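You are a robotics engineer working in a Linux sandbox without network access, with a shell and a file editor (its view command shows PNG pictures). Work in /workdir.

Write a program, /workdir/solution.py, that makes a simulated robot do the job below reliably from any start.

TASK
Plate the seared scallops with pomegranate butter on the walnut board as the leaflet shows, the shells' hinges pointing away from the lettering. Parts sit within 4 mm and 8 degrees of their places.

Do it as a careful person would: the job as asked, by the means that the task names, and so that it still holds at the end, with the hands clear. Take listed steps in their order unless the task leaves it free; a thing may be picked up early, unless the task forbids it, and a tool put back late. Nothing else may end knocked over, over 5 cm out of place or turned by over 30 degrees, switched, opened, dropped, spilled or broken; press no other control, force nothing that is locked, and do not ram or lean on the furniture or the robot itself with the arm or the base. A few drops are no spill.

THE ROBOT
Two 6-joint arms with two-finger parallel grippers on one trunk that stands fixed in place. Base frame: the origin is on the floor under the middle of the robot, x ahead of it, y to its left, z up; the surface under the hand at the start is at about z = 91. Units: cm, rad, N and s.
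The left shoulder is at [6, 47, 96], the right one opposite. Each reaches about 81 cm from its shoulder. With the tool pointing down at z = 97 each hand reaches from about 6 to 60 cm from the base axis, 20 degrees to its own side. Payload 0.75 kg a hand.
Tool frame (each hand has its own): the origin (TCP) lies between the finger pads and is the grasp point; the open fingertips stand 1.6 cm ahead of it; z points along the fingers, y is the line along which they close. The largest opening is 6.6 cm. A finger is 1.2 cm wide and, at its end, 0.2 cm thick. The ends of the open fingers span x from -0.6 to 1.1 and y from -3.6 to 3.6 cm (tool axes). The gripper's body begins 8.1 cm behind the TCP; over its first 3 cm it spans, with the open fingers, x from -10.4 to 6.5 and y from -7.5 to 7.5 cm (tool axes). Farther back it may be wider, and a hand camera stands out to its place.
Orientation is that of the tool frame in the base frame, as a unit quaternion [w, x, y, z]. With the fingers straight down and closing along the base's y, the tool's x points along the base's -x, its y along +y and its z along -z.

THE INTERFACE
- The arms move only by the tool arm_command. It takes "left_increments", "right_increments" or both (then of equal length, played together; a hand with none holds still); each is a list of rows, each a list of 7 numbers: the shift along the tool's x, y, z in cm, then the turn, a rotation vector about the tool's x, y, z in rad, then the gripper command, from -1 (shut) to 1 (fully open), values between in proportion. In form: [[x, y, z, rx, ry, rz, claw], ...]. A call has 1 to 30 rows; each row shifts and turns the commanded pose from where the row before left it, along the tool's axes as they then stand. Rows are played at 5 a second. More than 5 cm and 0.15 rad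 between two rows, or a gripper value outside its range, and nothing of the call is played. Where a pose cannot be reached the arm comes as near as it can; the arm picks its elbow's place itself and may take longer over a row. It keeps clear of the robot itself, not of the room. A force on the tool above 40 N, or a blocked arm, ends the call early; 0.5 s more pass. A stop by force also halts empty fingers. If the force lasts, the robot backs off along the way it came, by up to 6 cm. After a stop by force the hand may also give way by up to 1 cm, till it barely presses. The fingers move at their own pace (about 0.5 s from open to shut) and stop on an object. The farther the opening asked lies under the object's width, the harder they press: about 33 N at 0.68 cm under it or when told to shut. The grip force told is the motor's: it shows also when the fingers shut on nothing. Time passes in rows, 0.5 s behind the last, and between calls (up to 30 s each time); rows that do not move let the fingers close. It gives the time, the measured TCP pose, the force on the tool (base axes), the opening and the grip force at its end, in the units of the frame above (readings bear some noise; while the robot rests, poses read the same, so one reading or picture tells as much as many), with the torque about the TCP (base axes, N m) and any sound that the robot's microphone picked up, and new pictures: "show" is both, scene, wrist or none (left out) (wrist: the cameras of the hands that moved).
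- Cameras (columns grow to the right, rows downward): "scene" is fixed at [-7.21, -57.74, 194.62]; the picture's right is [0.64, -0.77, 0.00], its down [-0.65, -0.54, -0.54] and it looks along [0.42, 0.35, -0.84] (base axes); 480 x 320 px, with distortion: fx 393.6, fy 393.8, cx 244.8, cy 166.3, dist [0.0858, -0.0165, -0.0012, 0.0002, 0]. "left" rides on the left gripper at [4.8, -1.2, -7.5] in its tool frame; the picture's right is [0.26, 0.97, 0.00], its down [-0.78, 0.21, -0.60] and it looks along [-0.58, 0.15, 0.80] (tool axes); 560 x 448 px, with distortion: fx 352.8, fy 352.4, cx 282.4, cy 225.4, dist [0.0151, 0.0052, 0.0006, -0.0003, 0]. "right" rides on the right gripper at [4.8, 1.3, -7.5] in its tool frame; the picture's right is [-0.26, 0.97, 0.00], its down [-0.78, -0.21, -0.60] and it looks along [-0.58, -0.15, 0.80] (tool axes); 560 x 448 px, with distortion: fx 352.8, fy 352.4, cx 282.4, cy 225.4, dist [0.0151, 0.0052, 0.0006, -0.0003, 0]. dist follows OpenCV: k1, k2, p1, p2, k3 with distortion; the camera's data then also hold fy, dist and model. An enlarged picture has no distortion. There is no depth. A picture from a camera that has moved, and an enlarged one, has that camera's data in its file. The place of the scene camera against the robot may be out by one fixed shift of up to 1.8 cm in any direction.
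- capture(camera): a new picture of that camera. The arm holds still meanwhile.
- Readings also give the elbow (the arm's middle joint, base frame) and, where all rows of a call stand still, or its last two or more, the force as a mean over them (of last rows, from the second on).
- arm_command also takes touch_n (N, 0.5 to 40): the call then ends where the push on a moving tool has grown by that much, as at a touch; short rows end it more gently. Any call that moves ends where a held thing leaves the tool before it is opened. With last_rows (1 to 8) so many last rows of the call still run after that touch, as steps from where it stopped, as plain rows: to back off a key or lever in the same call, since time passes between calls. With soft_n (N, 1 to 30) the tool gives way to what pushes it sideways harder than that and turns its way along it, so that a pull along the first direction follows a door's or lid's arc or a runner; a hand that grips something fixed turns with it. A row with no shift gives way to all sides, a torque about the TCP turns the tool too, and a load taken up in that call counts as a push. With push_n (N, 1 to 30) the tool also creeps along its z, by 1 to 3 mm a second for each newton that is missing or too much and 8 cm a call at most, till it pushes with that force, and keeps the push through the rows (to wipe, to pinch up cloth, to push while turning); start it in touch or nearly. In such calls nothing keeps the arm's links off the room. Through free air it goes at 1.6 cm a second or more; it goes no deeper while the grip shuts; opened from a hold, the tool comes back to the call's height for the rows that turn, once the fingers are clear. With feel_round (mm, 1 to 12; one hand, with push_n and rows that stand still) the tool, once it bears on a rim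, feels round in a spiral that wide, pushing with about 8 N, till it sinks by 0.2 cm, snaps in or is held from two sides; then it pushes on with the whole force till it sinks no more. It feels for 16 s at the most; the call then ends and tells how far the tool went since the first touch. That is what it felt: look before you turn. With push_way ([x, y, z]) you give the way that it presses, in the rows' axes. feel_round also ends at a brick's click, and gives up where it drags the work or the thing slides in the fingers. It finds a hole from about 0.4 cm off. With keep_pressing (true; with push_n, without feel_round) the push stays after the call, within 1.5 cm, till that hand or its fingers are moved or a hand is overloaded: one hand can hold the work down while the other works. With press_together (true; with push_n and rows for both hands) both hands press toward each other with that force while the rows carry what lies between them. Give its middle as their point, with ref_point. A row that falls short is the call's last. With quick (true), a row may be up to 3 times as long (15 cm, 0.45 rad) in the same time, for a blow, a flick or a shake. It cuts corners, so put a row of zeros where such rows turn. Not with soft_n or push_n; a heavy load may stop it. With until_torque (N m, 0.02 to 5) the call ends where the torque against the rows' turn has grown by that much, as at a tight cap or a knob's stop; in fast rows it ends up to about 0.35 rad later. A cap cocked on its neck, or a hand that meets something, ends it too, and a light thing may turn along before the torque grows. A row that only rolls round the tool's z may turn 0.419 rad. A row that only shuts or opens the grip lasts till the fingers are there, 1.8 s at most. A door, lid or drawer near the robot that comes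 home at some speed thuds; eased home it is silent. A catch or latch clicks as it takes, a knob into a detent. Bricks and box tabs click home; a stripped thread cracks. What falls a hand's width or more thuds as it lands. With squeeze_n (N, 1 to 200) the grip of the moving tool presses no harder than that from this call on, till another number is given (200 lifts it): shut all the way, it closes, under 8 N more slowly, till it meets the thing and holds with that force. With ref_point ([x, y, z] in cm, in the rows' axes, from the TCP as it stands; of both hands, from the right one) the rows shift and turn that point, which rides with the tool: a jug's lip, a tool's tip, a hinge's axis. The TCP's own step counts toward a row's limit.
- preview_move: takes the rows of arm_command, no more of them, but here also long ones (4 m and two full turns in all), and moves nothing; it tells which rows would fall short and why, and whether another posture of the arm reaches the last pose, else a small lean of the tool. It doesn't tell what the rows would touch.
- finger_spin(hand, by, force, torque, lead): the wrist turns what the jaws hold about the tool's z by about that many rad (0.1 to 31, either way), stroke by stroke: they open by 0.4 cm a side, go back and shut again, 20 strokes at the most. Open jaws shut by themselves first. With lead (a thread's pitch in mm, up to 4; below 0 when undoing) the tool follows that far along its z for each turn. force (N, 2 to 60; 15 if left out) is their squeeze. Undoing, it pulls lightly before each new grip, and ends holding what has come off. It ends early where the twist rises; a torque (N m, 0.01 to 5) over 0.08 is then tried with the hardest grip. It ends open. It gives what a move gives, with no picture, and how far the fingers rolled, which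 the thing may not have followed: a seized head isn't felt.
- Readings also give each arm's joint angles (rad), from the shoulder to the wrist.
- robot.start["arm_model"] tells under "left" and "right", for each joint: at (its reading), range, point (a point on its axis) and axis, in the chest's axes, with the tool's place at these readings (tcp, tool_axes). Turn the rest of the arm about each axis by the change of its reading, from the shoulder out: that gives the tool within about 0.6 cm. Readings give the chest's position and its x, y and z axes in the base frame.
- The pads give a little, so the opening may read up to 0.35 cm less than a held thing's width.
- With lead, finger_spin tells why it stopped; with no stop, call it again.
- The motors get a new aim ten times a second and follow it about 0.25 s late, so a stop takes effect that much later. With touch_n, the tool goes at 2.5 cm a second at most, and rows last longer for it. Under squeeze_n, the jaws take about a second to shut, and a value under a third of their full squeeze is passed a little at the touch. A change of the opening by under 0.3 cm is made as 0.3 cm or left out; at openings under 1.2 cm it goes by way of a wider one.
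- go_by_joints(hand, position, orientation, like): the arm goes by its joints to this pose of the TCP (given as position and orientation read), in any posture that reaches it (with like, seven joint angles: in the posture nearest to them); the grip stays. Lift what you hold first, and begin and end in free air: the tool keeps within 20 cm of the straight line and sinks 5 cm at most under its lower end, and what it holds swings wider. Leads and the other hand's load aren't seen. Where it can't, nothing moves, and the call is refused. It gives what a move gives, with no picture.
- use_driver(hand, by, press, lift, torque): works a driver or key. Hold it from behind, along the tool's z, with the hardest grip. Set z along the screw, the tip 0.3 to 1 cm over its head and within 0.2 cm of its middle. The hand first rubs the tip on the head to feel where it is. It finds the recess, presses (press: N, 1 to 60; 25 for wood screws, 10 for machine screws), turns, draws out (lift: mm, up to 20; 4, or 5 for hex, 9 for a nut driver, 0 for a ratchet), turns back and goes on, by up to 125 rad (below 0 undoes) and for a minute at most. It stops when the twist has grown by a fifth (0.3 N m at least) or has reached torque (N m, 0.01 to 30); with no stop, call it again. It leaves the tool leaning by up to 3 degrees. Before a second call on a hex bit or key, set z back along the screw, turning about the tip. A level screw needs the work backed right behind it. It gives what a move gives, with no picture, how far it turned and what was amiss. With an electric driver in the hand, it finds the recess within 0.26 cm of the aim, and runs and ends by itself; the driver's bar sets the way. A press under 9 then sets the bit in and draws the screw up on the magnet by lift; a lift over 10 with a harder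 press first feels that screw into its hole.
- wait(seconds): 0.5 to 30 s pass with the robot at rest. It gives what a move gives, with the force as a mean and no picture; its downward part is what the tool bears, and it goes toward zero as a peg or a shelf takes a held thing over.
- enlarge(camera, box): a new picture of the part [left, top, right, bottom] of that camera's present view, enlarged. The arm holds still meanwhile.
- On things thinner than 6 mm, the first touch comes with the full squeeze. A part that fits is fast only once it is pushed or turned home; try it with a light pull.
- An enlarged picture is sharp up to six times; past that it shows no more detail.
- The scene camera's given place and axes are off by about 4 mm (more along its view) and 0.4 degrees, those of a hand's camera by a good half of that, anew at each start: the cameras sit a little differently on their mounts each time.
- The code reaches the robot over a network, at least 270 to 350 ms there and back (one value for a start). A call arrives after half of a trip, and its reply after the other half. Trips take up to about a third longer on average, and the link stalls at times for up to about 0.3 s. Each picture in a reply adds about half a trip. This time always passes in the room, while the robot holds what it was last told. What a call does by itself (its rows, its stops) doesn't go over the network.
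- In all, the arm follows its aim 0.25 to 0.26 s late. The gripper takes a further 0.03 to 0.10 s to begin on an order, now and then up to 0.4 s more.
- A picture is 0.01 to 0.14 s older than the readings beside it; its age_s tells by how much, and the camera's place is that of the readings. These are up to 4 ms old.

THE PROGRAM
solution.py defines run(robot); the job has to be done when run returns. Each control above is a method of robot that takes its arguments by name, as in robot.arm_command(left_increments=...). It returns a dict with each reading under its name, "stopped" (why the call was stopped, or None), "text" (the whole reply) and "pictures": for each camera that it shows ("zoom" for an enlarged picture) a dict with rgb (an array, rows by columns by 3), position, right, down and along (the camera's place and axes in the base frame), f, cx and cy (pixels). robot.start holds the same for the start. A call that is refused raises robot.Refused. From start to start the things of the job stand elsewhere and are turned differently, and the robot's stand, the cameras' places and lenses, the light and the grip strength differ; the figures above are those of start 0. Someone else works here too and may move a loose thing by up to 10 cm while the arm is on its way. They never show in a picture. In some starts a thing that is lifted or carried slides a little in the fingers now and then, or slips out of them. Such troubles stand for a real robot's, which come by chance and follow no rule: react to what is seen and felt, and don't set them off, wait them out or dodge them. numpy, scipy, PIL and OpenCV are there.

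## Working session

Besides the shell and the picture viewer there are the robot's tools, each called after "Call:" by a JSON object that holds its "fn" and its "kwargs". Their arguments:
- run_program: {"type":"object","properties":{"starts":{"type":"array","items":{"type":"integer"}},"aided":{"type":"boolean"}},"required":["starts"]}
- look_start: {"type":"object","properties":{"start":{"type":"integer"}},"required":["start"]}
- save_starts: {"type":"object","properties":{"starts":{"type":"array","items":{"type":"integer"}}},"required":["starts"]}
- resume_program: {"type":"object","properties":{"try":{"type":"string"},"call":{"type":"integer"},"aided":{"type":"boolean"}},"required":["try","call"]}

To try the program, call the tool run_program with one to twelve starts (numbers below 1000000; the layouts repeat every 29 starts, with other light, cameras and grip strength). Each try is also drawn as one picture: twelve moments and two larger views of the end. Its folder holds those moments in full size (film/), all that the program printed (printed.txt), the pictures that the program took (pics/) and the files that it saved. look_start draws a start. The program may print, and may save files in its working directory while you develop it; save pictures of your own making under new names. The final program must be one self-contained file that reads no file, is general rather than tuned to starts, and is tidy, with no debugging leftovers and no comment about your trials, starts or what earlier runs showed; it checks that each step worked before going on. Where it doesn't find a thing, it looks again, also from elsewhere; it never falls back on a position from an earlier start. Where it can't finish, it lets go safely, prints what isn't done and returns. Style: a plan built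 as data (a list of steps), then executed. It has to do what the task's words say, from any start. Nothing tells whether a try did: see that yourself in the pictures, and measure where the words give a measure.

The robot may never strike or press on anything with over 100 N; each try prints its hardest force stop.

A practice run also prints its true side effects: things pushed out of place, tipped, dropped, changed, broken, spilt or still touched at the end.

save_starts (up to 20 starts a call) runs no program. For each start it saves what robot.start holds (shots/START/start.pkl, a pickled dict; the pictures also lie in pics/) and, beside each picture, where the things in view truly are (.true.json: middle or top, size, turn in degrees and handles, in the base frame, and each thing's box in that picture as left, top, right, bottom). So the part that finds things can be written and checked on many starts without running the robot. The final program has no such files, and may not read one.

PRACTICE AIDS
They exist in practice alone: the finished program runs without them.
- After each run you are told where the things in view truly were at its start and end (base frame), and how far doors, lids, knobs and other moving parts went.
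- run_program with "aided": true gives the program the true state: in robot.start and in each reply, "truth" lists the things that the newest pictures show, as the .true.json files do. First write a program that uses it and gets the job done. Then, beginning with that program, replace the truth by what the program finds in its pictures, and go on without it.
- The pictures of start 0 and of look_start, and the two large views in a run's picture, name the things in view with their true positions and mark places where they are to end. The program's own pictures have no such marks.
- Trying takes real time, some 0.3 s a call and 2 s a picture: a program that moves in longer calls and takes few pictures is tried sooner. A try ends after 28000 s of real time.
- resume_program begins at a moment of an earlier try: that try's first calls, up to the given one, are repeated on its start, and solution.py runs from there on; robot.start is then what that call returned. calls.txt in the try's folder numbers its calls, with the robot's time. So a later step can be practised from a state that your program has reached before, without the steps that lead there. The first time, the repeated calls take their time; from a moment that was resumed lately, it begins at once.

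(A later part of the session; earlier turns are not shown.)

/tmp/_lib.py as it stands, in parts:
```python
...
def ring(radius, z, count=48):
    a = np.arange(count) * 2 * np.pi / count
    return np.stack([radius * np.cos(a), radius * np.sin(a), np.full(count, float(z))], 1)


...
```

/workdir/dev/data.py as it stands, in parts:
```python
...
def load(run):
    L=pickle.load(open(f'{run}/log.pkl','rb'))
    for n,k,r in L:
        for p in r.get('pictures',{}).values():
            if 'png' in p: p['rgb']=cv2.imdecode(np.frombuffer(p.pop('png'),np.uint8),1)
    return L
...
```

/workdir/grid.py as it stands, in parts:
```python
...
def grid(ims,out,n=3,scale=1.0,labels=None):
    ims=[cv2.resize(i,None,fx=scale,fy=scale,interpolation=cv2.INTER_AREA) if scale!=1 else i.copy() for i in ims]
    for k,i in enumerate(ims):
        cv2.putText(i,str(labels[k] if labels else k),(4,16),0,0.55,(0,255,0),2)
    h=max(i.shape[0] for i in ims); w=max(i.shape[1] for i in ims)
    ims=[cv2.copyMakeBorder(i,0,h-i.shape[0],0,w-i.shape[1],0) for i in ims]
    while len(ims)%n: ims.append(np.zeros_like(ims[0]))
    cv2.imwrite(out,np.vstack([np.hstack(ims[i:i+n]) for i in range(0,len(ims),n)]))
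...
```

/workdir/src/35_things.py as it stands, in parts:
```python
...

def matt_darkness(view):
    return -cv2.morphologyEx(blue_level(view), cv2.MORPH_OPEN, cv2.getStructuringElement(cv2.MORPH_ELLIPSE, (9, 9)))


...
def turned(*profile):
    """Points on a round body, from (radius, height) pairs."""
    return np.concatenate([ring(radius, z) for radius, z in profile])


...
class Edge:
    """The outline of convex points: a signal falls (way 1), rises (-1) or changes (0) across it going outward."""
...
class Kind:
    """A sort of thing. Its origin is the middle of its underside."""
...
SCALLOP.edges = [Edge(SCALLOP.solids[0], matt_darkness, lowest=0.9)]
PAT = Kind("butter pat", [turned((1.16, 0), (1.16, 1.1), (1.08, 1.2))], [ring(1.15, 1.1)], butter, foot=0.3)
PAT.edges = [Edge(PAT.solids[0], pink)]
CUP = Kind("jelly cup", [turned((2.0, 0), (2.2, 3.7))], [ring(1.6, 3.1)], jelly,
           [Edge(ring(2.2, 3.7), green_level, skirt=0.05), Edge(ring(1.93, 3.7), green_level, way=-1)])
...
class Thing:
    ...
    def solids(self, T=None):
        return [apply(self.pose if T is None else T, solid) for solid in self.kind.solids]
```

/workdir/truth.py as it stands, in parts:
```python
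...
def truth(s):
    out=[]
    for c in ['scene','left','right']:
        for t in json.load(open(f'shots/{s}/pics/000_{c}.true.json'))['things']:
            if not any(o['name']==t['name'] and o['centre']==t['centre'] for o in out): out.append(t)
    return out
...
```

```bash
cd /workdir && cat dev/logger.py dev/data.py dev/cal.py dev/det.py dev/fit.py dev/e5.py dev/t1.py dev/col.py
```

```text
# ---- development harness (not part of the final program)
import pickle as _pickle, traceback as _tb, time as _time
class _Logged:
    def __init__(s, robot):
        s._r = robot; s.start = robot.start; s.Refused = robot.Refused; s.log = []; s.n = 0
        s._add('start', None, robot.start)
    def _add(s, name, k, r):
        r = dict(r); r.pop('text', None) if name != 'arm_command' or not r.get('stopped') else None
        pics = {}
        for c, p in r.get('pictures', {}).items():
            p = dict(p); p['png'] = cv2.imencode('.png', p.pop('rgb'), [cv2.IMWRITE_PNG_COMPRESSION, 1])[1].tobytes(); pics[c] = p
        r['pictures'] = pics
        s.log.append((name, k, r))
    def __getattr__(s, name):
        def f(**k):
            r = getattr(s._r, name)(**k); s.n += 1
            if r.get('stopped') or 'sound' in r.get('text', '') or 'heard' in r.get('text', ''):
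                print('   [call %d]' % s.n, r.get('stopped'), [l for l in r['text'].split('\n') if 'sound' in l or 'heard' in l])
            s._add(name, k, r); return r
        return f
_run = run
def run(robot):
    global DEV
    DEV = lg = _Logged(robot); t = _time.time()
    try: _run(lg)
    except Exception: _tb.print_exc(file=__import__('sys').stdout); raise
    finally:
        _pickle.dump(lg.log, open('log.pkl', 'wb')); print('real s', round(_time.time() - t), 'calls', lg.n)
import pickle, numpy as np, cv2, sys
sys.path.insert(0,'/workdir')
np.set_printoptions(precision=2,suppress=True,linewidth=200)
def load(run):
    L=pickle.load(open(f'{run}/log.pkl','rb'))
    for n,k,r in L:
        for p in r.get('pictures',{}).values():
            if 'png' in p: p['rgb']=cv2.imdecode(np.frombuffer(p.pop('png'),np.uint8),1)
    return L
def alltruth(L):
    T=[]
    for n,k,r in L:
        for t in r.get('truth',[]):
            if 'size' in t and not any(o['centre']==t['centre'] for o in T): T.append(t)
    return T
def lib(*names):
    import glob,types
    src=''.join(open(f).read() for f in sorted(glob.glob('/workdir/src/*.py')) if not names or any(n in f for n in names))
    open('/tmp/_lib.py','w').write(src)
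    m=types.ModuleType('lib'); sys.modules['lib']=m; exec(compile(src,'/tmp/_lib.py','exec'),m.__dict__); return m
from grid import grid
def calibrated(S,run):
    L=load(run); eyes={h:S.Eye(h,L[0][2]) for h in S.HANDS}
    for h,(m,s,v) in pickle.load(open(run+'/cal.pkl','rb')).items(): eyes[h].mount,eyes[h].seat,eyes[h].calibration=m,s,S.Calibration(h,v)
    V=[S.View(eyes[h],r) for _,k,r in L[1:] for h in S.HANDS if h in r['pictures'] and h+'_width' in r]
    T=alltruth(L)
    return L,eyes,V,T
def ortho(S,V,T,z,half,res,mincos=0.8,mode='median'):
    G=S.apply(T,S.level_grid((-half[0],half[0]),(-half[1],half[1]),0,res)); G[...,2]=z; st=[]
    for v in V:
        d=G-v.camera[:3,3]; uv=v.project(G); ok=v.shows(uv)&(-d[...,2]>mincos*np.linalg.norm(d,axis=-1))&(d@v.camera[:3,2]>1)
        if ok.mean()>0.05: st.append(np.where(ok[...,None],S.sample(v.rgb,uv),np.nan).astype(np.float16))
    if not st: return np.zeros(G.shape,np.uint8)
    import warnings; warnings.simplefilter('ignore')
    return np.nan_to_num(np.nanmean(np.array(st,np.float32),0)).astype(np.uint8)
def ruled(im,half,res,step=1.0):
    # rows: x, cols: y  -> shown with x to the right, y up
    im=np.ascontiguousarray(im.transpose(1,0,2)[::-1,:,::-1]); H,W=im.shape[:2]
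    for a in np.arange(-int(half[0]),half[0],step):
        for b in np.arange(-int(half[1]),half[1],step):
            cv2.drawMarker(im,(int(round((a+half[0])/res)),H-1-int(round((b+half[1])/res))),(255,0,0) if a or b else (0,0,255),cv2.MARKER_CROSS,5,1)
    return im
import sys,time; sys.path.insert(0,'/workdir/dev')
from data import *
S=lib('10_','20_','30_')
def setup(run,n=22):
    L=load(run); eyes={h:S.Eye(h,L[0][2]) for h in S.HANDS}
    V=[S.View(eyes[h],r) for _,k,r in L[1:] for h in S.HANDS if h in r['pictures']]
    for h in S.HANDS: S.seat_camera(eyes[h],[v for v in V[:n] if v.hand==h])
    for v in V: v.settle()
    return L,eyes,V
if __name__=='__main__':
  for run in sys.argv[1:]:
    t=time.time(); L,eyes,V=setup(run); C=S.Calibrator(eyes)
    for v in V[:22]: C.add(v,4.0)
    t1=time.time(); sh=C.solve([30,15,8,4,2,1,.5,.5,.5]); print(run,len(C.matches),'share',round(sh,2),'med',np.median(abs(C.res)).round(3),'t',round(t1-t),round(time.time()-t1))
    for v in V: v.settle()
    T1=[v.tool.copy() for v in V]; 
    for v in V[22:]: C.add(v,1.0)
    sh=C.solve([4,2,1,.5,.5,.5]); print('  ',len(C.matches),'share',round(sh,2),'med',np.median(abs(C.res)).round(3))
    for h in S.HANDS:
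        d=np.array([np.r_[(v.tool[:3,3]-T[:3,3])*10,np.degrees(S.rotvec(v.tool[:3,:3]@T[:3,:3].T))] for v,T in zip(V[22:],T1[22:]) if v.hand==h])
        val=eyes[h].calibration.values
        print('  ',h,'seat',eyes[h].seat[:3,3]-eyes[h].mount[:3,3],'low diff mean',d.mean(0),'sd',d.std(0)); print('      off',np.degrees(val[:6]),'sag',np.degrees(val[6:10]),'foot',val[10:13],np.degrees(val[13:15]),'play',val[15:18],np.degrees(val[18:]))
    for v in V: v.features=None
    pickle.dump({h:(e.mount,e.seat,e.calibration.values) for h,e in eyes.items()},open(run+'/cal.pkl','wb'))
import sys,time,glob; sys.path.insert(0,'/workdir/dev')
from data import *
S=lib('10_','20_','30_','35_','40_')
NAMES={'board':'board','shell':'shell','scallop':'king scallop','butter pat':'butter pat','jelly cup':'cup','lemon half':'lemon half','tray':'tray','slate':'slate','leaflet':'leaflet'}
def tpose(t,kind):
    P=S.flat(*t['centre'][:2],t['foot_top_z'][0],np.radians(t['yaw']))
    if kind is S.SHELL: P=P@S.pose((0,-.29,0))
    if kind is S.LEAFLET: P=P@S.flat(-21,-9.65,0,np.pi/2)
    return P
if __name__=='__main__':
  cols={(r,h):g for r,h,k,g,c in pickle.load(open('/tmp/col.pkl','rb'))}; ims=[]
  for run in sys.argv[1:]:
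    L,eyes,V,T=calibrated(S,run); V=V[:22]; M=S.Map(); t0=time.time()
    for h in eyes: eyes[h].counter=cols[run,h]
    near,far=M.counter_edges(V); print(run,near,far)
    ok=(M.grid[...,0]>near)&(M.grid[...,0]<far); block=[]
    for kind in(S.LEAFLET,S.BOARD,S.TRAY,S.SLATE,S.SHELL,S.SCALLOP,S.PAT,S.CUP,S.LEMON):
        c=M.spot(kind,V,91+kind.foot,ok,block,5 if kind.edges and kind is not S.BOARD else 2); tr=[tpose(t,kind) for t in T if NAMES[kind.name] in t['name']]; out=[]
        for sc,P in c:
            G=min(tr,key=lambda G:S.apart(G,P)); d=S.apart(G,P); s='%.2f'%sc
            if d<2: s+=' d(%.1f %.1f %d)'%(*(P-G)[:2,3],0 if kind.round else np.degrees(S.wrap(S.yaw_of(P)-S.yaw_of(G))))
            else: s+=' FALSE'
            out.append(s)
        print('  ',kind.name,' | '.join(out))
        if kind is S.LEAFLET: block=[S.Thing(kind,c[0][1])]; ok&=~M.inside(block[0])
    print('   t',time.time()-t0)
import sys; sys.path.insert(0,'/workdir/dev')
from det import *
cols={(r,h):g for r,h,k,g,c in pickle.load(open('/tmp/col.pkl','rb'))}
def crop(v,pts,found,close,size=240):
    uv=found; c=uv.mean(0); r=max(np.ptp(uv,axis=0).max()*.65,30); k=size/2/r
    A=np.array([[k,0,size/2-k*c[0]],[0,k,size/2-k*c[1]]]); im=cv2.warpAffine(v.rgb[...,::-1],A,(size,size))
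    for p,f,g in zip(pts,found,close):
        cv2.circle(im,tuple((A@[*p,1]).round().astype(int)),0,(255,0,0)); cv2.circle(im,tuple((A@[*f,1]).round().astype(int)),1,(0,255,0) if g else (0,0,255))
    return im
def crops(fit,n=4):
    out=[];i=0
    for v,p,f,nr,w in fit.traces:
        out.append((len(p),crop(v,v.project(S.apply(fit.pose,p)),f,fit.close[i:i+len(p)]))); i+=len(p)
    return [o[1] for o in out[:n]]
if __name__=='__main__':
  IM={}
  for run in sys.argv[1:]:
    L,eyes,VV,T=calibrated(S,run); V=VV[:22]; M=S.Map(); t0=time.time()
    for h in eyes: eyes[h].counter=cols[run,h]
    near,far=M.counter_edges(V); ok=(M.grid[...,0]>near)&(M.grid[...,0]<far); block=[]; things=[]; R=[]
    for kind,n in((S.LEAFLET,1),(S.BOARD,1),(S.SHELL,3),(S.SCALLOP,3),(S.PAT,3),(S.CUP,1),(S.LEMON,1)):
        c=M.spot(kind,V,91+kind.foot,ok,block,n); things+=[S.Thing(kind,P) for sc,P in c]
        if kind is S.LEAFLET: block=things[:]; ok&=~M.inside(block[0])
    for th in things[1:]:
        kind=th.kind; t=min([t for t in T if NAMES[kind.name] in t['name']],key=lambda t:S.apart(tpose(t,kind),th.pose)); G=tpose(t,kind)
        sp=S.LOOSE if kind is S.PAT else S.STANDING*[1,1,25,1,1,1]
        f=S.measure(kind,th.pose,V,sp,[o for o in things if o is not th]); th.pose=f.pose
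        mid=S.apply(f.pose,[0,0,kind.height/2]); R.append((kind,f,mid,np.r_[G[:2,3],t['centre'][2]],G,t)); IM.setdefault(kind.name,[]).extend(crops(f,2 if kind in(S.SHELL,S.SCALLOP,S.PAT) else 6))
    A=np.array([r[2][:2] for r in R]); B=np.array([r[3][:2] for r in R]); a=A[:,0]+1j*A[:,1]; b=B[:,0]+1j*B[:,1]; k=((a-a.mean()).conj()@(b-b.mean()))/np.sum(abs(a-a.mean())**2); e=(a-a.mean())*k/abs(k)+b.mean()-b
    print(run,'scale %.4f rot %.2f shift'%(abs(k),np.degrees(np.angle(k))),np.round(b.mean()-a.mean(),2),'t',round(time.time()-t0))
    for (kind,f,mid,g,G,t),d in zip(R,e):
        print('  %-10s xy %5.1f %5.1f z %5.1f yaw %5.1f tilt %4.1f/%2d share %.2f n %4d doubt'%(kind.name,d.real*10,d.imag*10,(mid[2]-g[2])*10,0 if kind.round else np.degrees(S.wrap(S.yaw_of(f.pose)+np.angle(k)-S.yaw_of(G))),np.degrees(S.tilt_of(f.pose)),t['tilt'],f.share,f.count),f.doubt[:3]*10)
  pickle.dump(IM,open('/tmp/im.pkl','wb'))
SURVEY = {
 "left": [(30,2,110,-75,22),(37,7,109,-45,14),(28,14,112,-15,0),(40,22,109,-15,0),(27,30,112,5,-8),(40,36,110,40,-10),(26,44,112,-10,-10),(39,48,110,-70,-12),(27,58,112,10,-10),(40,62,110,-20,-14),(34,56,110,80,5),(42,50,110,0,-20)],
 "right": [(20,-32,114,5,-5),(23,-20,113,-15,-5),(24,-22,112,80,0),(26,-8,112,10,0),(30,-6,109,-70,0),(34,-9,109,-35,0),(30,2,109,55,18),(36,-5,109,20,12),(22,-3,110,-5,0),(28,-10,111,-100,-5)]}
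PARK = {"left": (24,52,115,10,0), "right": (16,-38,116,30,0)}
class Mini:
    def __init__(s,robot):
        s.r=robot; s.cmd={h:pose(np.array(robot.start[h+'_position'])+[0,0,.65],pointing(0)) for h in HANDS}; s.claw={h:1. for h in HANDS}
    def go(s,h,a,show=None,hold=1):
        T=pose(a[:3],pointing(*a[3:]))
        if not reachable(h,T,60): print('unreachable',h,a); return
        q0,q1=joints_for(h,s.cmd[h]),joints_for(h,T); A=s.cmd[h]
        rv=rotvec(A[:3,:3].T@T[:3,:3]); n=int(max(1,np.linalg.norm(T[:3,3]-A[:3,3])/3,np.abs(q1-q0).max()/.09))+1
        Ts=[links(h,q0+(q1-q0)*t)[2] for t in np.arange(1,n+1)/n]+[T]*hold; rows=[]
        for B in Ts:
            D=inv(s.cmd[h])@B; rows.append([*map(float,D[:3,3]),*map(float,rotvec(D[:3,:3])),s.claw[h]]); s.cmd[h]=B
        for i in range(0,len(rows),30):
            r=s.r.arm_command(**{h+'_increments':rows[i:i+30]},**({'show':show} if show and i+30>=len(rows) else {}))
        return r
def run(robot):
    m=Mini(robot)
    m.go('right',PARK['right'])
    for a in SURVEY['left']: m.go('left',a,'wrist')
    m.go('left',PARK['left'])
    for a in SURVEY['right']: m.go('right',a,'wrist')
    b=[t for t in robot.start['truth'] if 'board' in t['name']][0]['centre']; bx,by=b[:2]
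    rng=np.random.default_rng(int(bx*10))
    for h in ('right','left'):
        n=0
        if h=='left': m.go('right',(24,-10,112,30,0)); m.go('right',PARK['right'])
        for k in range(3000):
            x=bx+rng.uniform(-20,-2); y=by+(rng.uniform(-20,45) if h=='left' else rng.uniform(-20,0))
            hd=np.degrees(np.arctan2(y-SHOULDER[h][1],x-6))
            a=(x,y,rng.uniform(101,103),hd+rng.uniform(-100,100)*rng.integers(2),rng.uniform(0,30))
            if reachable(h,pose(a[:3],pointing(*a[3:])),58.5):
                m.go(h,a,'wrist'); n+=1
                if n==10: break
    m.go('left',(30,20,112,0,0))
def run(robot):
    np.set_printoptions(precision=2,suppress=True,linewidth=200)
    A={h:Arm(robot,h) for h in HANDS}; rng=np.random.default_rng(1); E=[]
    A['right'].travel(joints_for('right',pose((16,-38,116),pointing(30))))
    a=A['left']; n=0
    while n<16:
        x,y=rng.uniform(25,46),rng.uniform(-5,55); hd=np.degrees(np.arctan2(y-47,x-6))
        T=pose((x,y,103),pointing(hd+rng.uniform(-90,90)*rng.integers(2),rng.uniform(0,30)))
        if not reachable('left',T,58.6): continue
        n+=1; lever=np.hypot(x-6,y-47); rise=3.5/lever
        a.travel(joints_for('left',T)-SHOULDER_ONLY*rise*1.5)
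        p=np.zeros(3); g=a.line_up(T,p,rise); a.sink(103,p); e=(a.tool[:3,3]-T[:3,3])*10; r=np.array([x-6,y-47])/lever
        E.append([e[:2]@r,e[1]*r[0]-e[0]*r[1],e[2]])
        print(round(lever),np.array(E[-1]).round(1),np.degrees(a.log[0][[0,2]]),np.degrees(a.log[1][[0,2,3,4,5]]),np.degrees(a.log[2]-a.log[1])[[0,2,3,4,5]],np.degrees(a.q-g-a.log[2])[[0,2,3,4,5]])
    print(np.mean(E,0),np.std(E,0),a.reply['clock'])
import sys,glob; sys.path.insert(0,'/workdir/dev')
from data import *
S=lib('10_','20_','30_')
cols={'shell':(255,255,255),'scallop':(0,80,255),'pat':(255,0,255),'lemon':(0,255,255),'jelly':(0,0,200),'board':(30,80,130),'granite':(0,200,0),'slate':(255,128,0),'skin':(0,160,160)}
ims=[];ims2=[]; ALL=[]
for run in sorted(glob.glob('runs/009_*'))+['runs/006_start0']:
    L,eyes,V,T=calibrated(S,run); D={h:{k:[] for k in cols} for h in S.HANDS}
    B=[t for t in T if 'board' in t['name']][0]
    for v in V:
        body={}
        for i,t in enumerate(T):
            P=S.flat(*t['centre'],np.radians(t['yaw'])); s=np.array(t['size'])/2+(0.3 if 'leaf' not in t['name'] else 1)
            X=S.apply(P,np.array(list(np.ndindex(2,2,2)))*2*s-s)
            if ((X-v.camera[:3,3])@v.camera[:3,2]).max()>1: body[i]=v.covered([X])
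        def take(k,X,i):
            X=X[((X-v.camera[:3,3])@v.camera[:3,2]>3)&(np.linalg.norm(X-v.camera[:3,3],axis=1)<2.0*(v.camera[2,3]-93))]
            m=v.free.copy()
            for j,b in body.items():
                if j!=i and not(k in('scallop','pat') and any(n in T[j]['name'] for n in('tray','slate'))): m&=~b
            uv=v.project(X); uv=uv[v.shows(uv,m)]
            if len(uv): D[v.hand][k].append(S.sample(cv2.GaussianBlur(v.rgb,(0,0),1),uv[None])[0])
        rng=np.random.default_rng(0)
        def disc(t,r,z): 
            p=rng.uniform(-r,r,(60,2)); p=p[np.hypot(*p.T)<r]; return np.c_[p+t['centre'][:2],np.full(len(p),z)]
        for i,t in enumerate(T):
            n=t['name']; top=t['foot_top_z'][1]
            if 'shell' in n: take('shell',disc(t,2.7,top-.2),i)
            if 'scallop' in n: take('scallop',disc(t,1.3,top-.1),i)
            if 'butter pat' in n: take('pat',disc(t,.7,t['centre'][2]+.4),i)
            if 'lemon half' in n: take('lemon',disc(t,1.8,top),i)
            if 'cup' in n and np.hypot(*(v.camera[:2,3]-t['centre'][:2]))<.8*(v.camera[2,3]-94): take('jelly',disc(t,.9,top-.5),i)
            if 'board' in n or 'slate' in n: take('board' if 'board' in n else 'slate',S.apply(S.flat(*t['centre'][:2],top,np.radians(t['yaw'])),rng.uniform(-.4,.4,(60,3))*[*t['size'][:2],0]*[1,.8,1]),i)
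        take('granite',np.c_[rng.uniform(-20,5,1500)+B['centre'][0],rng.uniform(-30,70,1500),np.full(1500,91)],-1)
    for h in S.HANDS:
        g=np.median(np.vstack(D[h]['granite']),0); im=np.zeros((330,330,3),np.uint8); im2=im.copy()
        print(run,h,g)
        for k in ['granite']+[k for k in cols if k!='granite']:
            if not D[h][k]: continue
            c=np.vstack(D[h][k]).astype(float); ALL.append((run,h,k,g,c)); c=c[np.random.permutation(len(c))[:1500]]; l=np.log((c+4)/(g+4))
            for a,b,m in zip(l[:,0]-l[:,1],l[:,2]-l[:,1],l.mean(1)): cv2.circle(im,(int(80+a*160),int(200-b*160)),0,cols[k]); cv2.circle(im2,(int(80+a*160),int(130-m*110)),0,cols[k])
        for q in (im,im2):
            for a in np.arange(-.5,2,.5): cv2.line(q,(int(80+a*160),0),(int(80+a*160),329),(60,60,60))
        for a in np.arange(-1,1.1,.5): cv2.line(im,(0,int(200-a*160)),(329,int(200-a*160)),(60,60,60)); cv2.line(im2,(0,int(130-a*110)),(329,int(130-a*110)),(60,60,60))
        ims.append(im); ims2.append(im2)
pickle.dump(ALL,open('/tmp/col.pkl','wb'))
grid(ims[:12]+ims2[:12],'view/a.png',6)
```

```bash
cd /workdir && ls /tmp/*.pkl; cat grid.py; python3 - <<'E'
import pickle,sys
sys.path.insert(0,'/workdir')
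from grid import grid
IM=pickle.load(open('/tmp/im.pkl','rb'))
print({k:len(v) for k,v in IM.items()})
grid(IM['butter pat'][:30],'view/a.png',6)
E
```

```text
/tmp/col.pkl
/tmp/fing.pkl
/tmp/fing2.pkl
/tmp/im.pkl
import cv2,glob,numpy as np,sys
def grid(ims,out,n=3,scale=1.0,labels=None):
    ims=[cv2.resize(i,None,fx=scale,fy=scale,interpolation=cv2.INTER_AREA) if scale!=1 else i.copy() for i in ims]
    for k,i in enumerate(ims):
        cv2.putText(i,str(labels[k] if labels else k),(4,16),0,0.55,(0,255,0),2)
    h=max(i.shape[0] for i in ims); w=max(i.shape[1] for i in ims)
    ims=[cv2.copyMakeBorder(i,0,h-i.shape[0],0,w-i.shape[1],0) for i in ims]
    while len(ims)%n: ims.append(np.zeros_like(ims[0]))
    cv2.imwrite(out,np.vstack([np.hstack(ims[i:i+n]) for i in range(0,len(ims),n)]))
if __name__=='__main__':
    fs=sys.argv[4:]
    grid([cv2.imread(f) for f in fs],sys.argv[1],int(sys.argv[2]),float(sys.argv[3]),[f.split('/')[-1][:-4] for f in fs])
{'board': 36, 'shell': 36, 'scallop': 36, 'butter pat': 36, 'jelly cup': 36, 'lemon half': 36}
```

View /workdir/view/a.png

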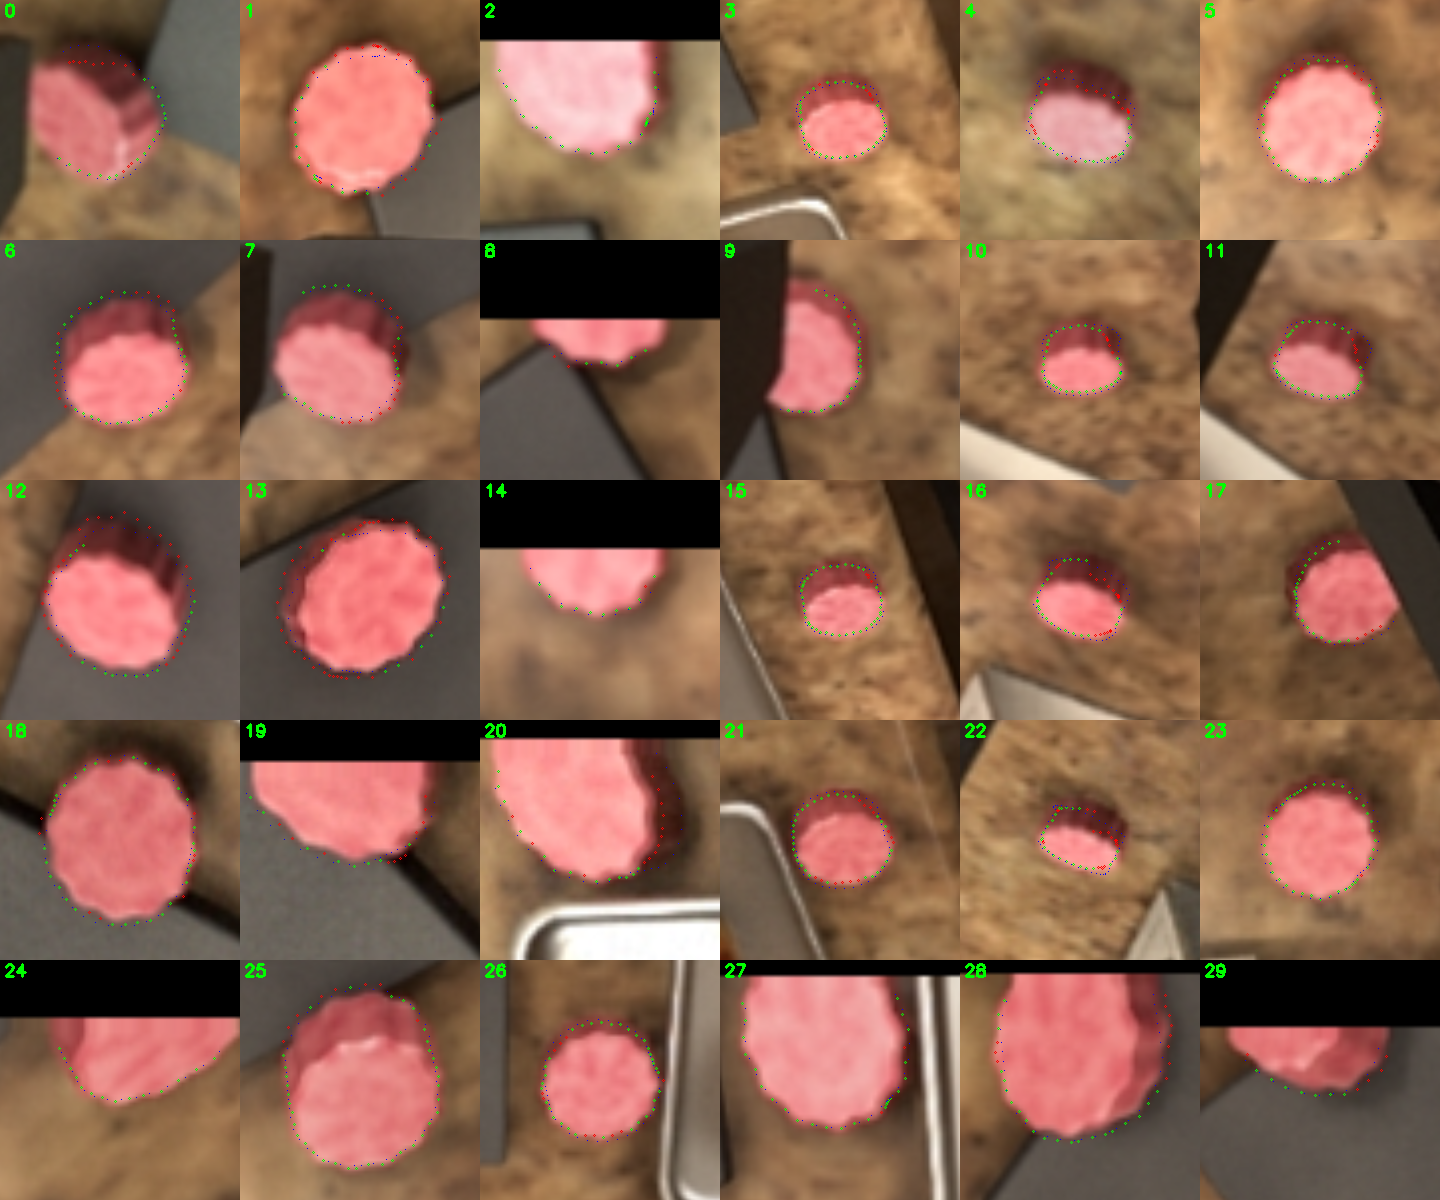

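```bash
cd /workdir && python3 - <<'E'
import re
s=open('src/35_things.py').read()
s=s.replace('''def matt_darkness(view):''','''def pink_level(view):
    red, green, blue = np.moveaxis(view.rgb.astype(np.float32), -1, 0)
    return np.sqrt(np.maximum(red + 0.7 * blue - 0.7 * green, 1) / 255) * 2.5


def matt_darkness(view):''')
s=s.replace('''PAT = Kind("butter pat", [turned((1.16, 0), (1.16, 1.1), (1.08, 1.2))], [ring(1.15, 1.1)], butter, foot=0.3)
PAT.edges = [Edge(PAT.solids[0], pink)]
''','''PAT = Kind("butter pat", [turned((1.16, 0), (1.16, 1.2))], [ring(1.15, 1.1)], butter,
           [Edge(ring(1.14, 1.17), pink_level, skirt=0.05)], foot=0.3)
''')
open('src/35_things.py','w').write(s)
E
time python3 dev/fit.py runs/009_* | grep -E "pat|runs"; python3 - <<'E'
import pickle,sys
sys.path.insert(0,'/workdir')
from grid import grid
IM=pickle.load(open('/tmp/im.pkl','rb'))
grid(IM['butter pat'][:24],'/workdir/view/a.png',6)
E
```

```text
runs/009_start1 scale 0.9998 rot -0.48 shift (0.29-0.39j) t 10
  butter pat xy   0.2  -0.3 z  -0.4 yaw   0.0 tilt 22.6/26 share 0.68 n  240 doubt [0.49 0.58 0.86]
  butter pat xy  -0.1  -0.3 z  -0.1 yaw   0.0 tilt  2.8/ 0 share 0.71 n  117 doubt [0.55 0.46 0.7 ]
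  butter pat xy   0.2  -0.2 z  -0.6 yaw   0.0 tilt  0.8/ 0 share 0.74 n  231 doubt [0.4  0.5  0.67]
runs/009_start12 scale 0.9990 rot 0.29 shift (-0.33+0.01j) t 11
  butter pat xy  -0.0  -0.5 z  -0.3 yaw   0.0 tilt  0.9/ 0 share 0.91 n  237 doubt [0.52 0.32 0.58]
  butter pat xy  -0.4  -0.3 z  -0.3 yaw   0.0 tilt  1.1/ 0 share 0.72 n  131 doubt [0.78 0.71 1.  ]
  butter pat xy  -0.5   0.1 z  -0.1 yaw   0.0 tilt  1.2/ 0 share 0.97 n  290 doubt [0.5  0.31 0.43]
runs/009_start18 scale 1.0000 rot -0.33 shift (0.23-0.22j) t 10
  butter pat xy   0.4   0.3 z  -0.3 yaw   0.0 tilt  2.1/ 0 share 0.71 n  240 doubt [0.53 0.48 0.65]
  butter pat xy  -0.1  -0.5 z  -0.0 yaw   0.0 tilt  2.2/ 0 share 0.81 n  108 doubt [0.43 0.55 0.74]
  butter pat xy  -0.0   0.3 z  -0.1 yaw   0.0 tilt  1.1/ 0 share 0.96 n  225 doubt [0.42 0.4  0.54]
runs/009_start21 scale 0.9999 rot 0.31 shift (0.3+0.41j) t 10
  butter pat xy  -0.3   0.2 z  -0.5 yaw   0.0 tilt 15.3/22 share 0.62 n  199 doubt [0.66 0.58 0.72]
  butter pat xy   0.1   0.2 z  -0.4 yaw   0.0 tilt  2.3/ 0 share 0.81 n  108 doubt [0.68 0.49 0.75]
  butter pat xy  -0.5  -0.4 z  -0.4 yaw   0.0 tilt  1.0/ 0 share 0.98 n  198 doubt [0.28 0.44 0.43]
runs/009_start23 scale 1.0001 rot -0.11 shift (0.44+0.25j) t 10
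  butter pat xy  -0.0  -0.7 z  -1.7 yaw   0.0 tilt  9.5/21 share 0.39 n  231 doubt [0.38 0.34 0.52]
  butter pat xy  -0.0   0.0 z  -0.2 yaw   0.0 tilt  4.3/ 0 share 0.26 n  133 doubt [0.49 0.43 0.52]
  butter pat xy   0.4   0.3 z   0.2 yaw   0.0 tilt 28.6/33 share 0.69 n  134 doubt [0.47 0.42 0.68]
runs/009_start27 scale 0.9993 rot -0.79 shift (-0.06-0.35j) t 10
  butter pat xy  -0.2  -0.0 z  -0.4 yaw   0.0 tilt  1.5/ 0 share 0.40 n  259 doubt [0.44 0.42 0.57]
  butter pat xy  -0.1  -0.4 z   0.0 yaw   0.0 tilt  1.9/ 0 share 0.74 n   84 doubt [0.58 0.68 0.87]
  butter pat xy  -0.4  -0.8 z   0.2 yaw   0.0 tilt  2.1/ 0 share 0.79 n   70 doubt [0.45 1.85 1.37]
real	1m4.434s
user	1m4.545s
sys	0m1.159s
```

View /workdir/view/a.png

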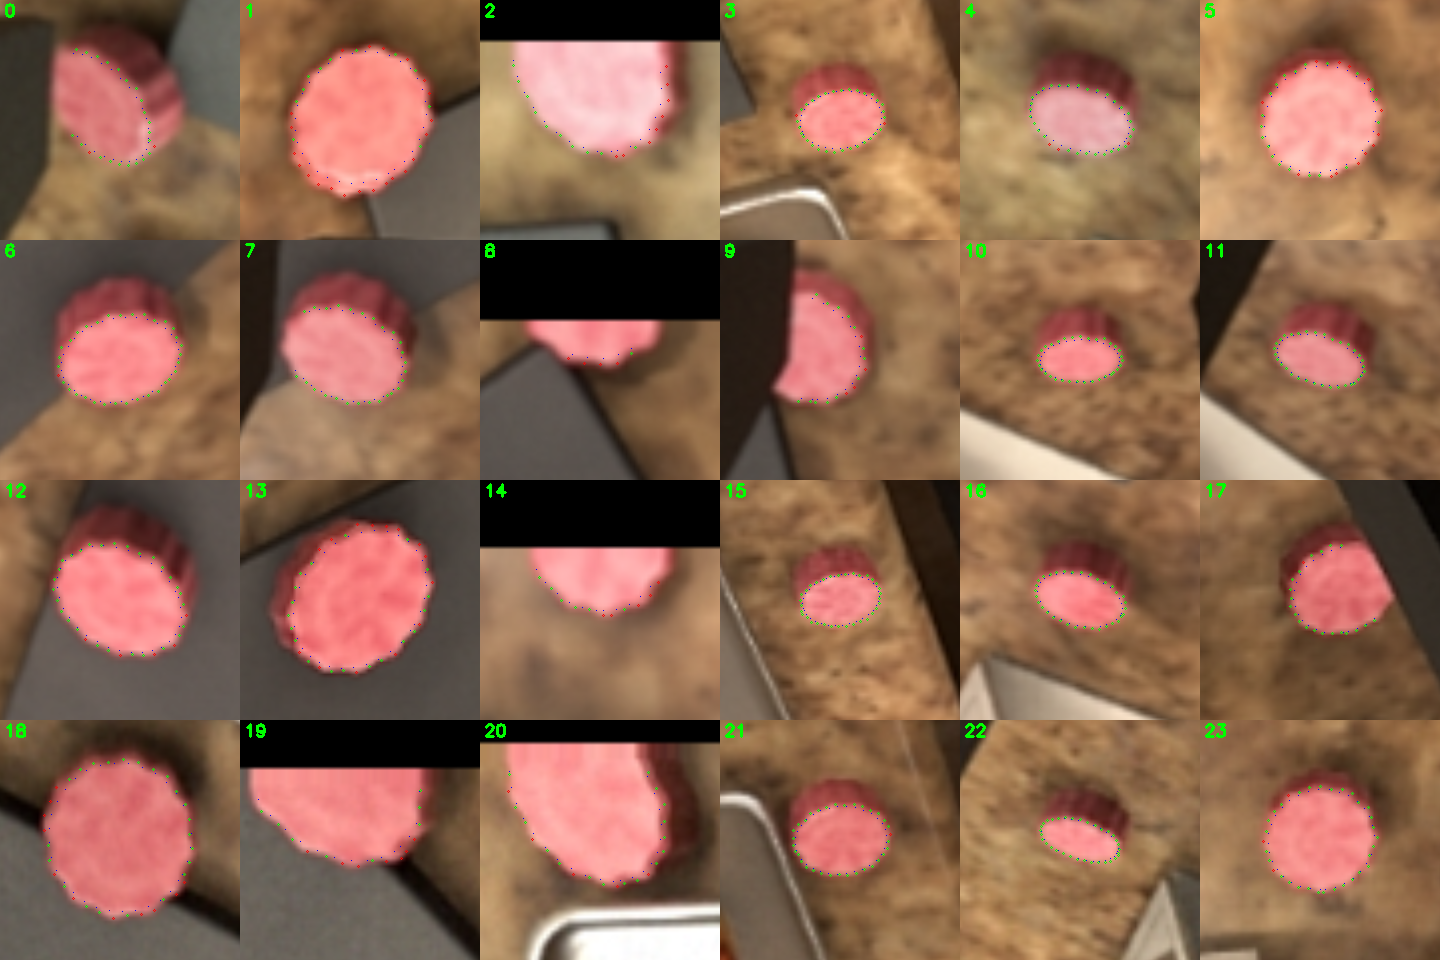

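```bash
cd /workdir && ls shots/3 shots/3/pics; python3 - <<'E'
import json
for t in json.load(open('shots/3/pics/000_scene.true.json'))['things'] if isinstance(json.load(open('shots/3/pics/000_scene.true.json')),dict) else json.load(open('shots/3/pics/000_scene.true.json')): print(t)
E
cat truth.py
```

```text
shots/3:
pics
start.pkl

shots/3/pics:
000_left.json
000_left.png
000_left.true.json
000_right.json
000_right.png
000_right.true.json
000_scene.json
000_scene.png
000_scene.true.json
{'name': 'walnut serving board', 'centre': [48.0, 6.9, 92.0], 'size': [38.0, 11.5, 2.0], 'yaw': -90.0, 'tilt': 0, 'foot_top_z': [91.0, 93.0], 'box': [157, 172, 298, 220]}
{'name': 'shell dish', 'centre': [46.7, 36.2, 92.2], 'size': [7.3, 7.9, 2.4], 'yaw': -100.0, 'tilt': 0, 'foot_top_z': [91.0, 93.4], 'box': [112, 209, 146, 230]}
{'name': 'seared king scallop', 'centre': [33.0, 20.2, 92.7], 'size': [3.9, 3.8, 2.6], 'yaw': -86.0, 'tilt': 0, 'foot_top_z': [91.4, 94.0], 'box': [217, 212, 234, 228]}
{'name': 'pomegranate butter pat', 'centre': [36.4, -11.1, 92.3], 'size': [2.4, 2.4, 1.2], 'yaw': -165.0, 'tilt': 0, 'foot_top_z': [91.7, 92.9], 'box': [307, 186, 317, 193]}
{'name': 'shell dish', 'centre': [32.2, 31.9, 92.2], 'size': [7.3, 7.9, 2.4], 'yaw': 15.0, 'tilt': 0, 'foot_top_z': [91.0, 93.4], 'box': [159, 224, 184, 246]}
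{'name': 'seared king scallop', 'centre': [33.6, 13.1, 92.7], 'size': [3.9, 3.8, 2.6], 'yaw': -16.0, 'tilt': 0, 'foot_top_z': [91.4, 94.0], 'box': [241, 203, 258, 220]}
{'name': 'pomegranate butter pat', 'centre': [29.2, -10.1, 91.6], 'size': [2.4, 2.4, 1.2], 'yaw': 161.0, 'tilt': 0, 'foot_top_z': [91.0, 92.2], 'box': [325, 196, 335, 204]}
{'name': 'shell dish', 'centre': [39.9, 48.9, 92.2], 'size': [7.3, 7.9, 2.4], 'yaw': 56.0, 'tilt': 0, 'foot_top_z': [91.0, 93.4], 'box': [59, 234, 101, 258]}
{'name': 'seared king scallop', 'centre': [34.1, 5.9, 92.7], 'size': [3.9, 3.8, 2.6], 'yaw': 54.0, 'tilt': 0, 'foot_top_z': [91.4, 94.0], 'box': [262, 197, 279, 212]}
{'name': 'pomegranate butter pat', 'centre': [51.8, -25.9, 91.6], 'size': [2.4, 2.4, 1.2], 'yaw': 92.0, 'tilt': 0, 'foot_top_z': [91.0, 92.2], 'box': [304, 167, 312, 173]}
{'name': 'pomegranate jelly cup', 'centre': [48.9, -17.1, 92.8], 'size': [4.4, 4.4, 3.7], 'yaw': 144.0, 'tilt': 0, 'foot_top_z': [91.0, 94.7], 'box': [287, 165, 303, 180]}
{'name': 'lemon half', 'centre': [41.5, -21.6, 92.5], 'size': [4.7, 4.7, 3.0], 'yaw': -85.0, 'tilt': 0, 'foot_top_z': [91.0, 94.0], 'box': [316, 170, 333, 183]}
{'name': 'steel resting tray', 'centre': [33.6, 13.1, 91.4], 'size': [23.0, 8.0, 0.9], 'yaw': -86.0, 'tilt': 0, 'foot_top_z': [91.0, 91.9], 'box': [215, 202, 293, 238]}
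{'name': 'butter slate', 'centre': [35.5, -9.3, 91.3], 'size': [17.0, 6.0, 0.7], 'yaw': -90.0, 'tilt': 0, 'foot_top_z': [91.0, 91.7], 'box': [279, 184, 339, 206]}
{'name': 'leaflet', 'centre': [45.4, -50.0, 104.3], 'size': [42.0, 19.3, 26.5], 'yaw': -90.0, 'tilt': 0, 'foot_top_z': [91.0, 117.5], 'box': [308, 78, 433, 181]}
{'name': 'measuring jug', 'centre': [67.5, -26.0, 98.2], 'size': [17.3, 12.0, 14.5], 'yaw': 20.0, 'tilt': 0, 'foot_top_z': [91.0, 105.5], 'handles': [[75.0, -23.3, 99.0]], 'box': [261, 117, 299, 150]}
import json,sys
def truth(s):
    out=[]
    for c in ['scene','left','right']:
        for t in json.load(open(f'shots/{s}/pics/000_{c}.true.json'))['things']:
            if not any(o['name']==t['name'] and o['centre']==t['centre'] for o in out): out.append(t)
    return out
if __name__=='__main__':
    import pickle
    for s in range(11,29):
        d=pickle.load(open(f'shots/{s}/start.pkl','rb'))
        print('==',s,d['left_position'],d['right_position'], d['pictures']['scene']['position'])
        T=truth(s)
        names=sorted(set(t['name'] for t in T))
        print('  '+'; '.join(n.split()[-1]+' '+' | '.join(f"{t['centre'][0]:.0f} {t['centre'][1]:.0f}"+(f" z{t['centre'][2]:.1f}" if 'pat' in n else '')+(f" y{t.get('yaw')}" if n.split()[-1] in('board','dish') else '')+(f" T{t['tilt']}" if t.get('tilt') else '') for t in T if t['name']==n) for n in names if 'jug' not in n and 'scallop' not in n))
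```

View /workdir/start0/pics/000_scene.png

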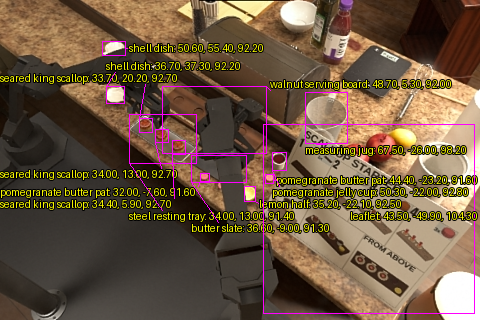

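```bash
cd /workdir && python3 - <<'E'
from truth import truth
for s in range(29):
    T=truth(s); g=lambda n:[t for t in T if n in t['name']]
    f=lambda n:'|'.join('%.0f,%.0f'%tuple(t['centre'][:2])+('y%d'%t['yaw'] if n in('shell','board','leaf') else '')+('T%d'%t['tilt'] if t.get('tilt') else '') for t in g(n))
    print(s,'B',f('board'),'S',f('shell'),'P',f('butter pat'),'C',f('cup'),'L',f('lemon half'),'tr',f('tray'),'sl',f('slate'),'lf',f('leaf'),'J',f('jug'),'bx',f('bread'),len(g('scallop')))
E
python3 dev/det.py runs/009_* | grep runs
```

```text
0 B 49,5y-87 S 52,36y-80|37,37y-83|51,55y99 P 33,-14T22|32,-8|44,-23 C 50,-22 L 35,-22 tr 34,13 sl 37,-9 lf 44,-50y-89 J 68,-26 bx  3
1 B 42,11y-91 S 44,39y-157|32,40y-128|30,52y92 P 29,-18|27,-13T26|25,5 C 48,-17 L 41,-14 tr 30,19 sl 30,-4 lf 40,-45y-90 J 62,-21 bx  3
2 B 53,12y-87 S 54,38y-78|40,43y162|54,48y96 P 35,2|52,-12|35,-4 C 53,-19 L 45,-19 tr 39,18 sl 40,-4 lf 47,-45y-90 J  bx  3
3 B 48,7y-90 S 47,36y-100|32,32y15|40,49y56 P 36,-11|29,-10|52,-26 C 49,-17 L 42,-22 tr 34,13 sl 36,-9 lf 45,-50y-90 J 68,-26 bx  3
4 B 50,14y-89 S 51,47y-94|38,44y22|51,60y-47 P 40,4|34,-12|35,3 C 50,-13 L 43,-13 tr 36,23 sl 35,-0 lf 45,-40y-92 J 68,-16 bx  3
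5 B 49,7y-88 S 50,33y-62|33,32y87|38,47y-124 P 44,-21|46,-15|31,-17 C 52,-23 L 32,-24 tr 34,14 sl 36,-9 lf 40,-50y-90 J 68,-26 bx  3
6 B 43,8y-91 S 44,38y122|31,43y-2|44,49y-1 P 26,-25|26,-4T20|32,2 C 44,-17 L 32,-18 tr 29,19 sl 30,-5 lf 40,-45y-88 J 62,-21 bx  3
7 B 44,11y-89 S 46,36y-77|34,37y-84|35,52y-132 P 29,4|25,-10|48,-20 C 40,-12 L 29,-18 tr 31,19 sl 30,-4 lf 36,-45y-91 J 62,-21 bx  3
8 B 43,14y-90 S 44,40y-60|30,43y-71|42,59y-54 P 34,-0T26|37,-15|25,-1 C 47,-14 L 29,-17 tr 29,22 sl 30,-4 lf 38,-44y-93 J 62,-21 bx  3
9 B 44,10y-91 S 47,38y148|32,36y-6|30,49y61 P 35,4|25,-11|29,-16 C 41,-17 L 34,-19 tr 30,19 sl 30,-4 lf 37,-44y-92 J 62,-21 bx  3
10 B 49,16y-91 S 51,57y-170|36,42y-113|38,57y18 P 32,-17|37,-4T24|30,9 C 51,-9 L 44,-9 tr 36,24 sl 33,-2 lf 45,-40y-90 J 68,-16 bx  3
11 B 44,2y-90 S 47,27y-76|44,41y5 P 44,-28|29,-4|31,-13 C 43,-22 L 28,-28 tr 30,11 sl 30,-14 lf 35,-54y-93 J 62,-31 bx  3
12 B 54,12y-94 S 55,39y-89|41,37y-105|52,54y-73 P 42,-6|36,5|50,-19 C 38,-18 L 56,-13 tr 40,19 sl 40,-5 lf 50,-45y-93 J  bx  3
13 B 45,14y-89 S 44,46y-114|33,38y85|42,61y-35 P 33,-2|26,2|44,-10 C 46,-17 L 27,-19 tr 29,18 sl 30,-4 lf 41,-46y-90 J 62,-21 bx  3
14 B 50,16y-91 S 52,42y-72|37,44y-131|40,60y89 P 33,-14|38,-0|35,-9T19 C 51,-12 L 43,-13 tr 36,24 sl 36,1 lf 43,-40y-91 J 68,-16 bx  3
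15 B 48,10y-92 S 52,39y18|40,41y-110|47,54y-165 P 42,-18|36,-16|33,-4 C 50,-14 L 30,-25 tr 35,18 sl 33,-4 lf 45,-45y-90 J 68,-21 bx  3
16 B 44,16y-91 S 46,41y-85|31,53y-119|46,52y-85 P 26,9|26,-5|34,-6 C 44,-11 L 36,-13 tr 29,24 sl 31,0 lf 38,-40y-90 J 62,-16 bx  3
17 B 54,11y-92 S 56,41y-80|42,36y170|54,56y-33 P 44,-6T21|36,5|35,1 C 50,-16 L 36,-23 tr 40,19 sl 40,-4 lf 50,-44y-90 J  bx  3
18 B 44,4y89 S 44,30y-82|33,35y76|45,46y-120 P 27,-10|32,-22|24,10 C 47,-21 L 39,-22 tr 31,13 sl 29,-9 lf 40,-49y-91 J 62,-26 bx  3
19 B 48,6y-90 S 52,36y46|37,36y-108|45,53y14 P 31,-4|37,-23|30,-29 C 53,-18 L 46,-23 tr 34,14 sl 36,-9 lf 45,-50y-90 J 68,-26 bx  3
20 B 45,18y-91 S 43,48y65|30,45y154 P 37,-15|25,-2|35,4T21 C 31,-15 L 43,-7 tr 31,23 sl 31,-1 lf 35,-40y-92 J 62,-16 bx  3
21 B 44,2y-94 S 43,30y-77|31,44y172|46,46y42 P 30,-5T22|28,-32|25,-0 C 44,-24 L 34,-28 tr 30,9 sl 30,-14 lf 40,-54y-90 J 62,-31 bx  3
22 B 49,5y-94 S 45,34y-93|35,37y174|46,50y-15 P 40,-23|37,-5|32,-30 C 48,-18 L 46,-25 tr 34,17 sl 36,-10 lf 45,-50y-90 J 68,-26 bx  3
23 B 50,21y-91 S 49,50y-75|37,47y-110|42,62y-102 P 36,16|39,7T21|32,1T33 C 52,-5 L 44,-4 tr 36,29 sl 35,6 lf 41,-35y-89 J  bx  3
24 B 55,16y-92 S 56,46y-54|42,49y56|42,66y131 P 48,-6|37,-13|34,3 C 55,-10 L 44,-13 tr 40,25 sl 40,1 lf 49,-40y-95 J  bx  3
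25 B 49,7y-92 S 50,32y-85|36,32y-117|40,45y97 P 44,-16|30,15|31,-11T26 C 53,-19 L 45,-24 tr 36,13 sl 34,-11 lf 39,-51y-88 J  bx  3
26 B 44,12y-90 S 44,40y-81|34,40y-86|33,50y-167 P 34,3T24|26,-17|32,-20 C 48,-18 L 40,-12 tr 28,19 sl 30,-4 lf 40,-45y-90 J 62,-21 bx  3
27 B 43,15y-88 S 42,40y-85|30,42y-99|46,59y-51 P 30,-7|24,22|25,7 C 43,-10 L 31,-13 tr 30,24 sl 30,1 lf 37,-40y-95 J 62,-16 bx  3
28 B 43,19y-88 S 42,46y-157|31,49y-7|43,60y-170 P 26,35T31|40,-5|29,-14 C 47,-12 L 36,-12 tr 29,23 sl  lf 40,-40y-88 J  bx  3
runs/009_start1 21.599999999999977 50.79999999999987
runs/009_start12 31.59999999999994 61.59999999999984
runs/009_start18 21.799999999999976 50.79999999999987
runs/009_start21 21.999999999999975 51.199999999999875
runs/009_start23 26.39999999999996 55.799999999999855
runs/009_start27 21.999999999999975 50.99999999999987
```

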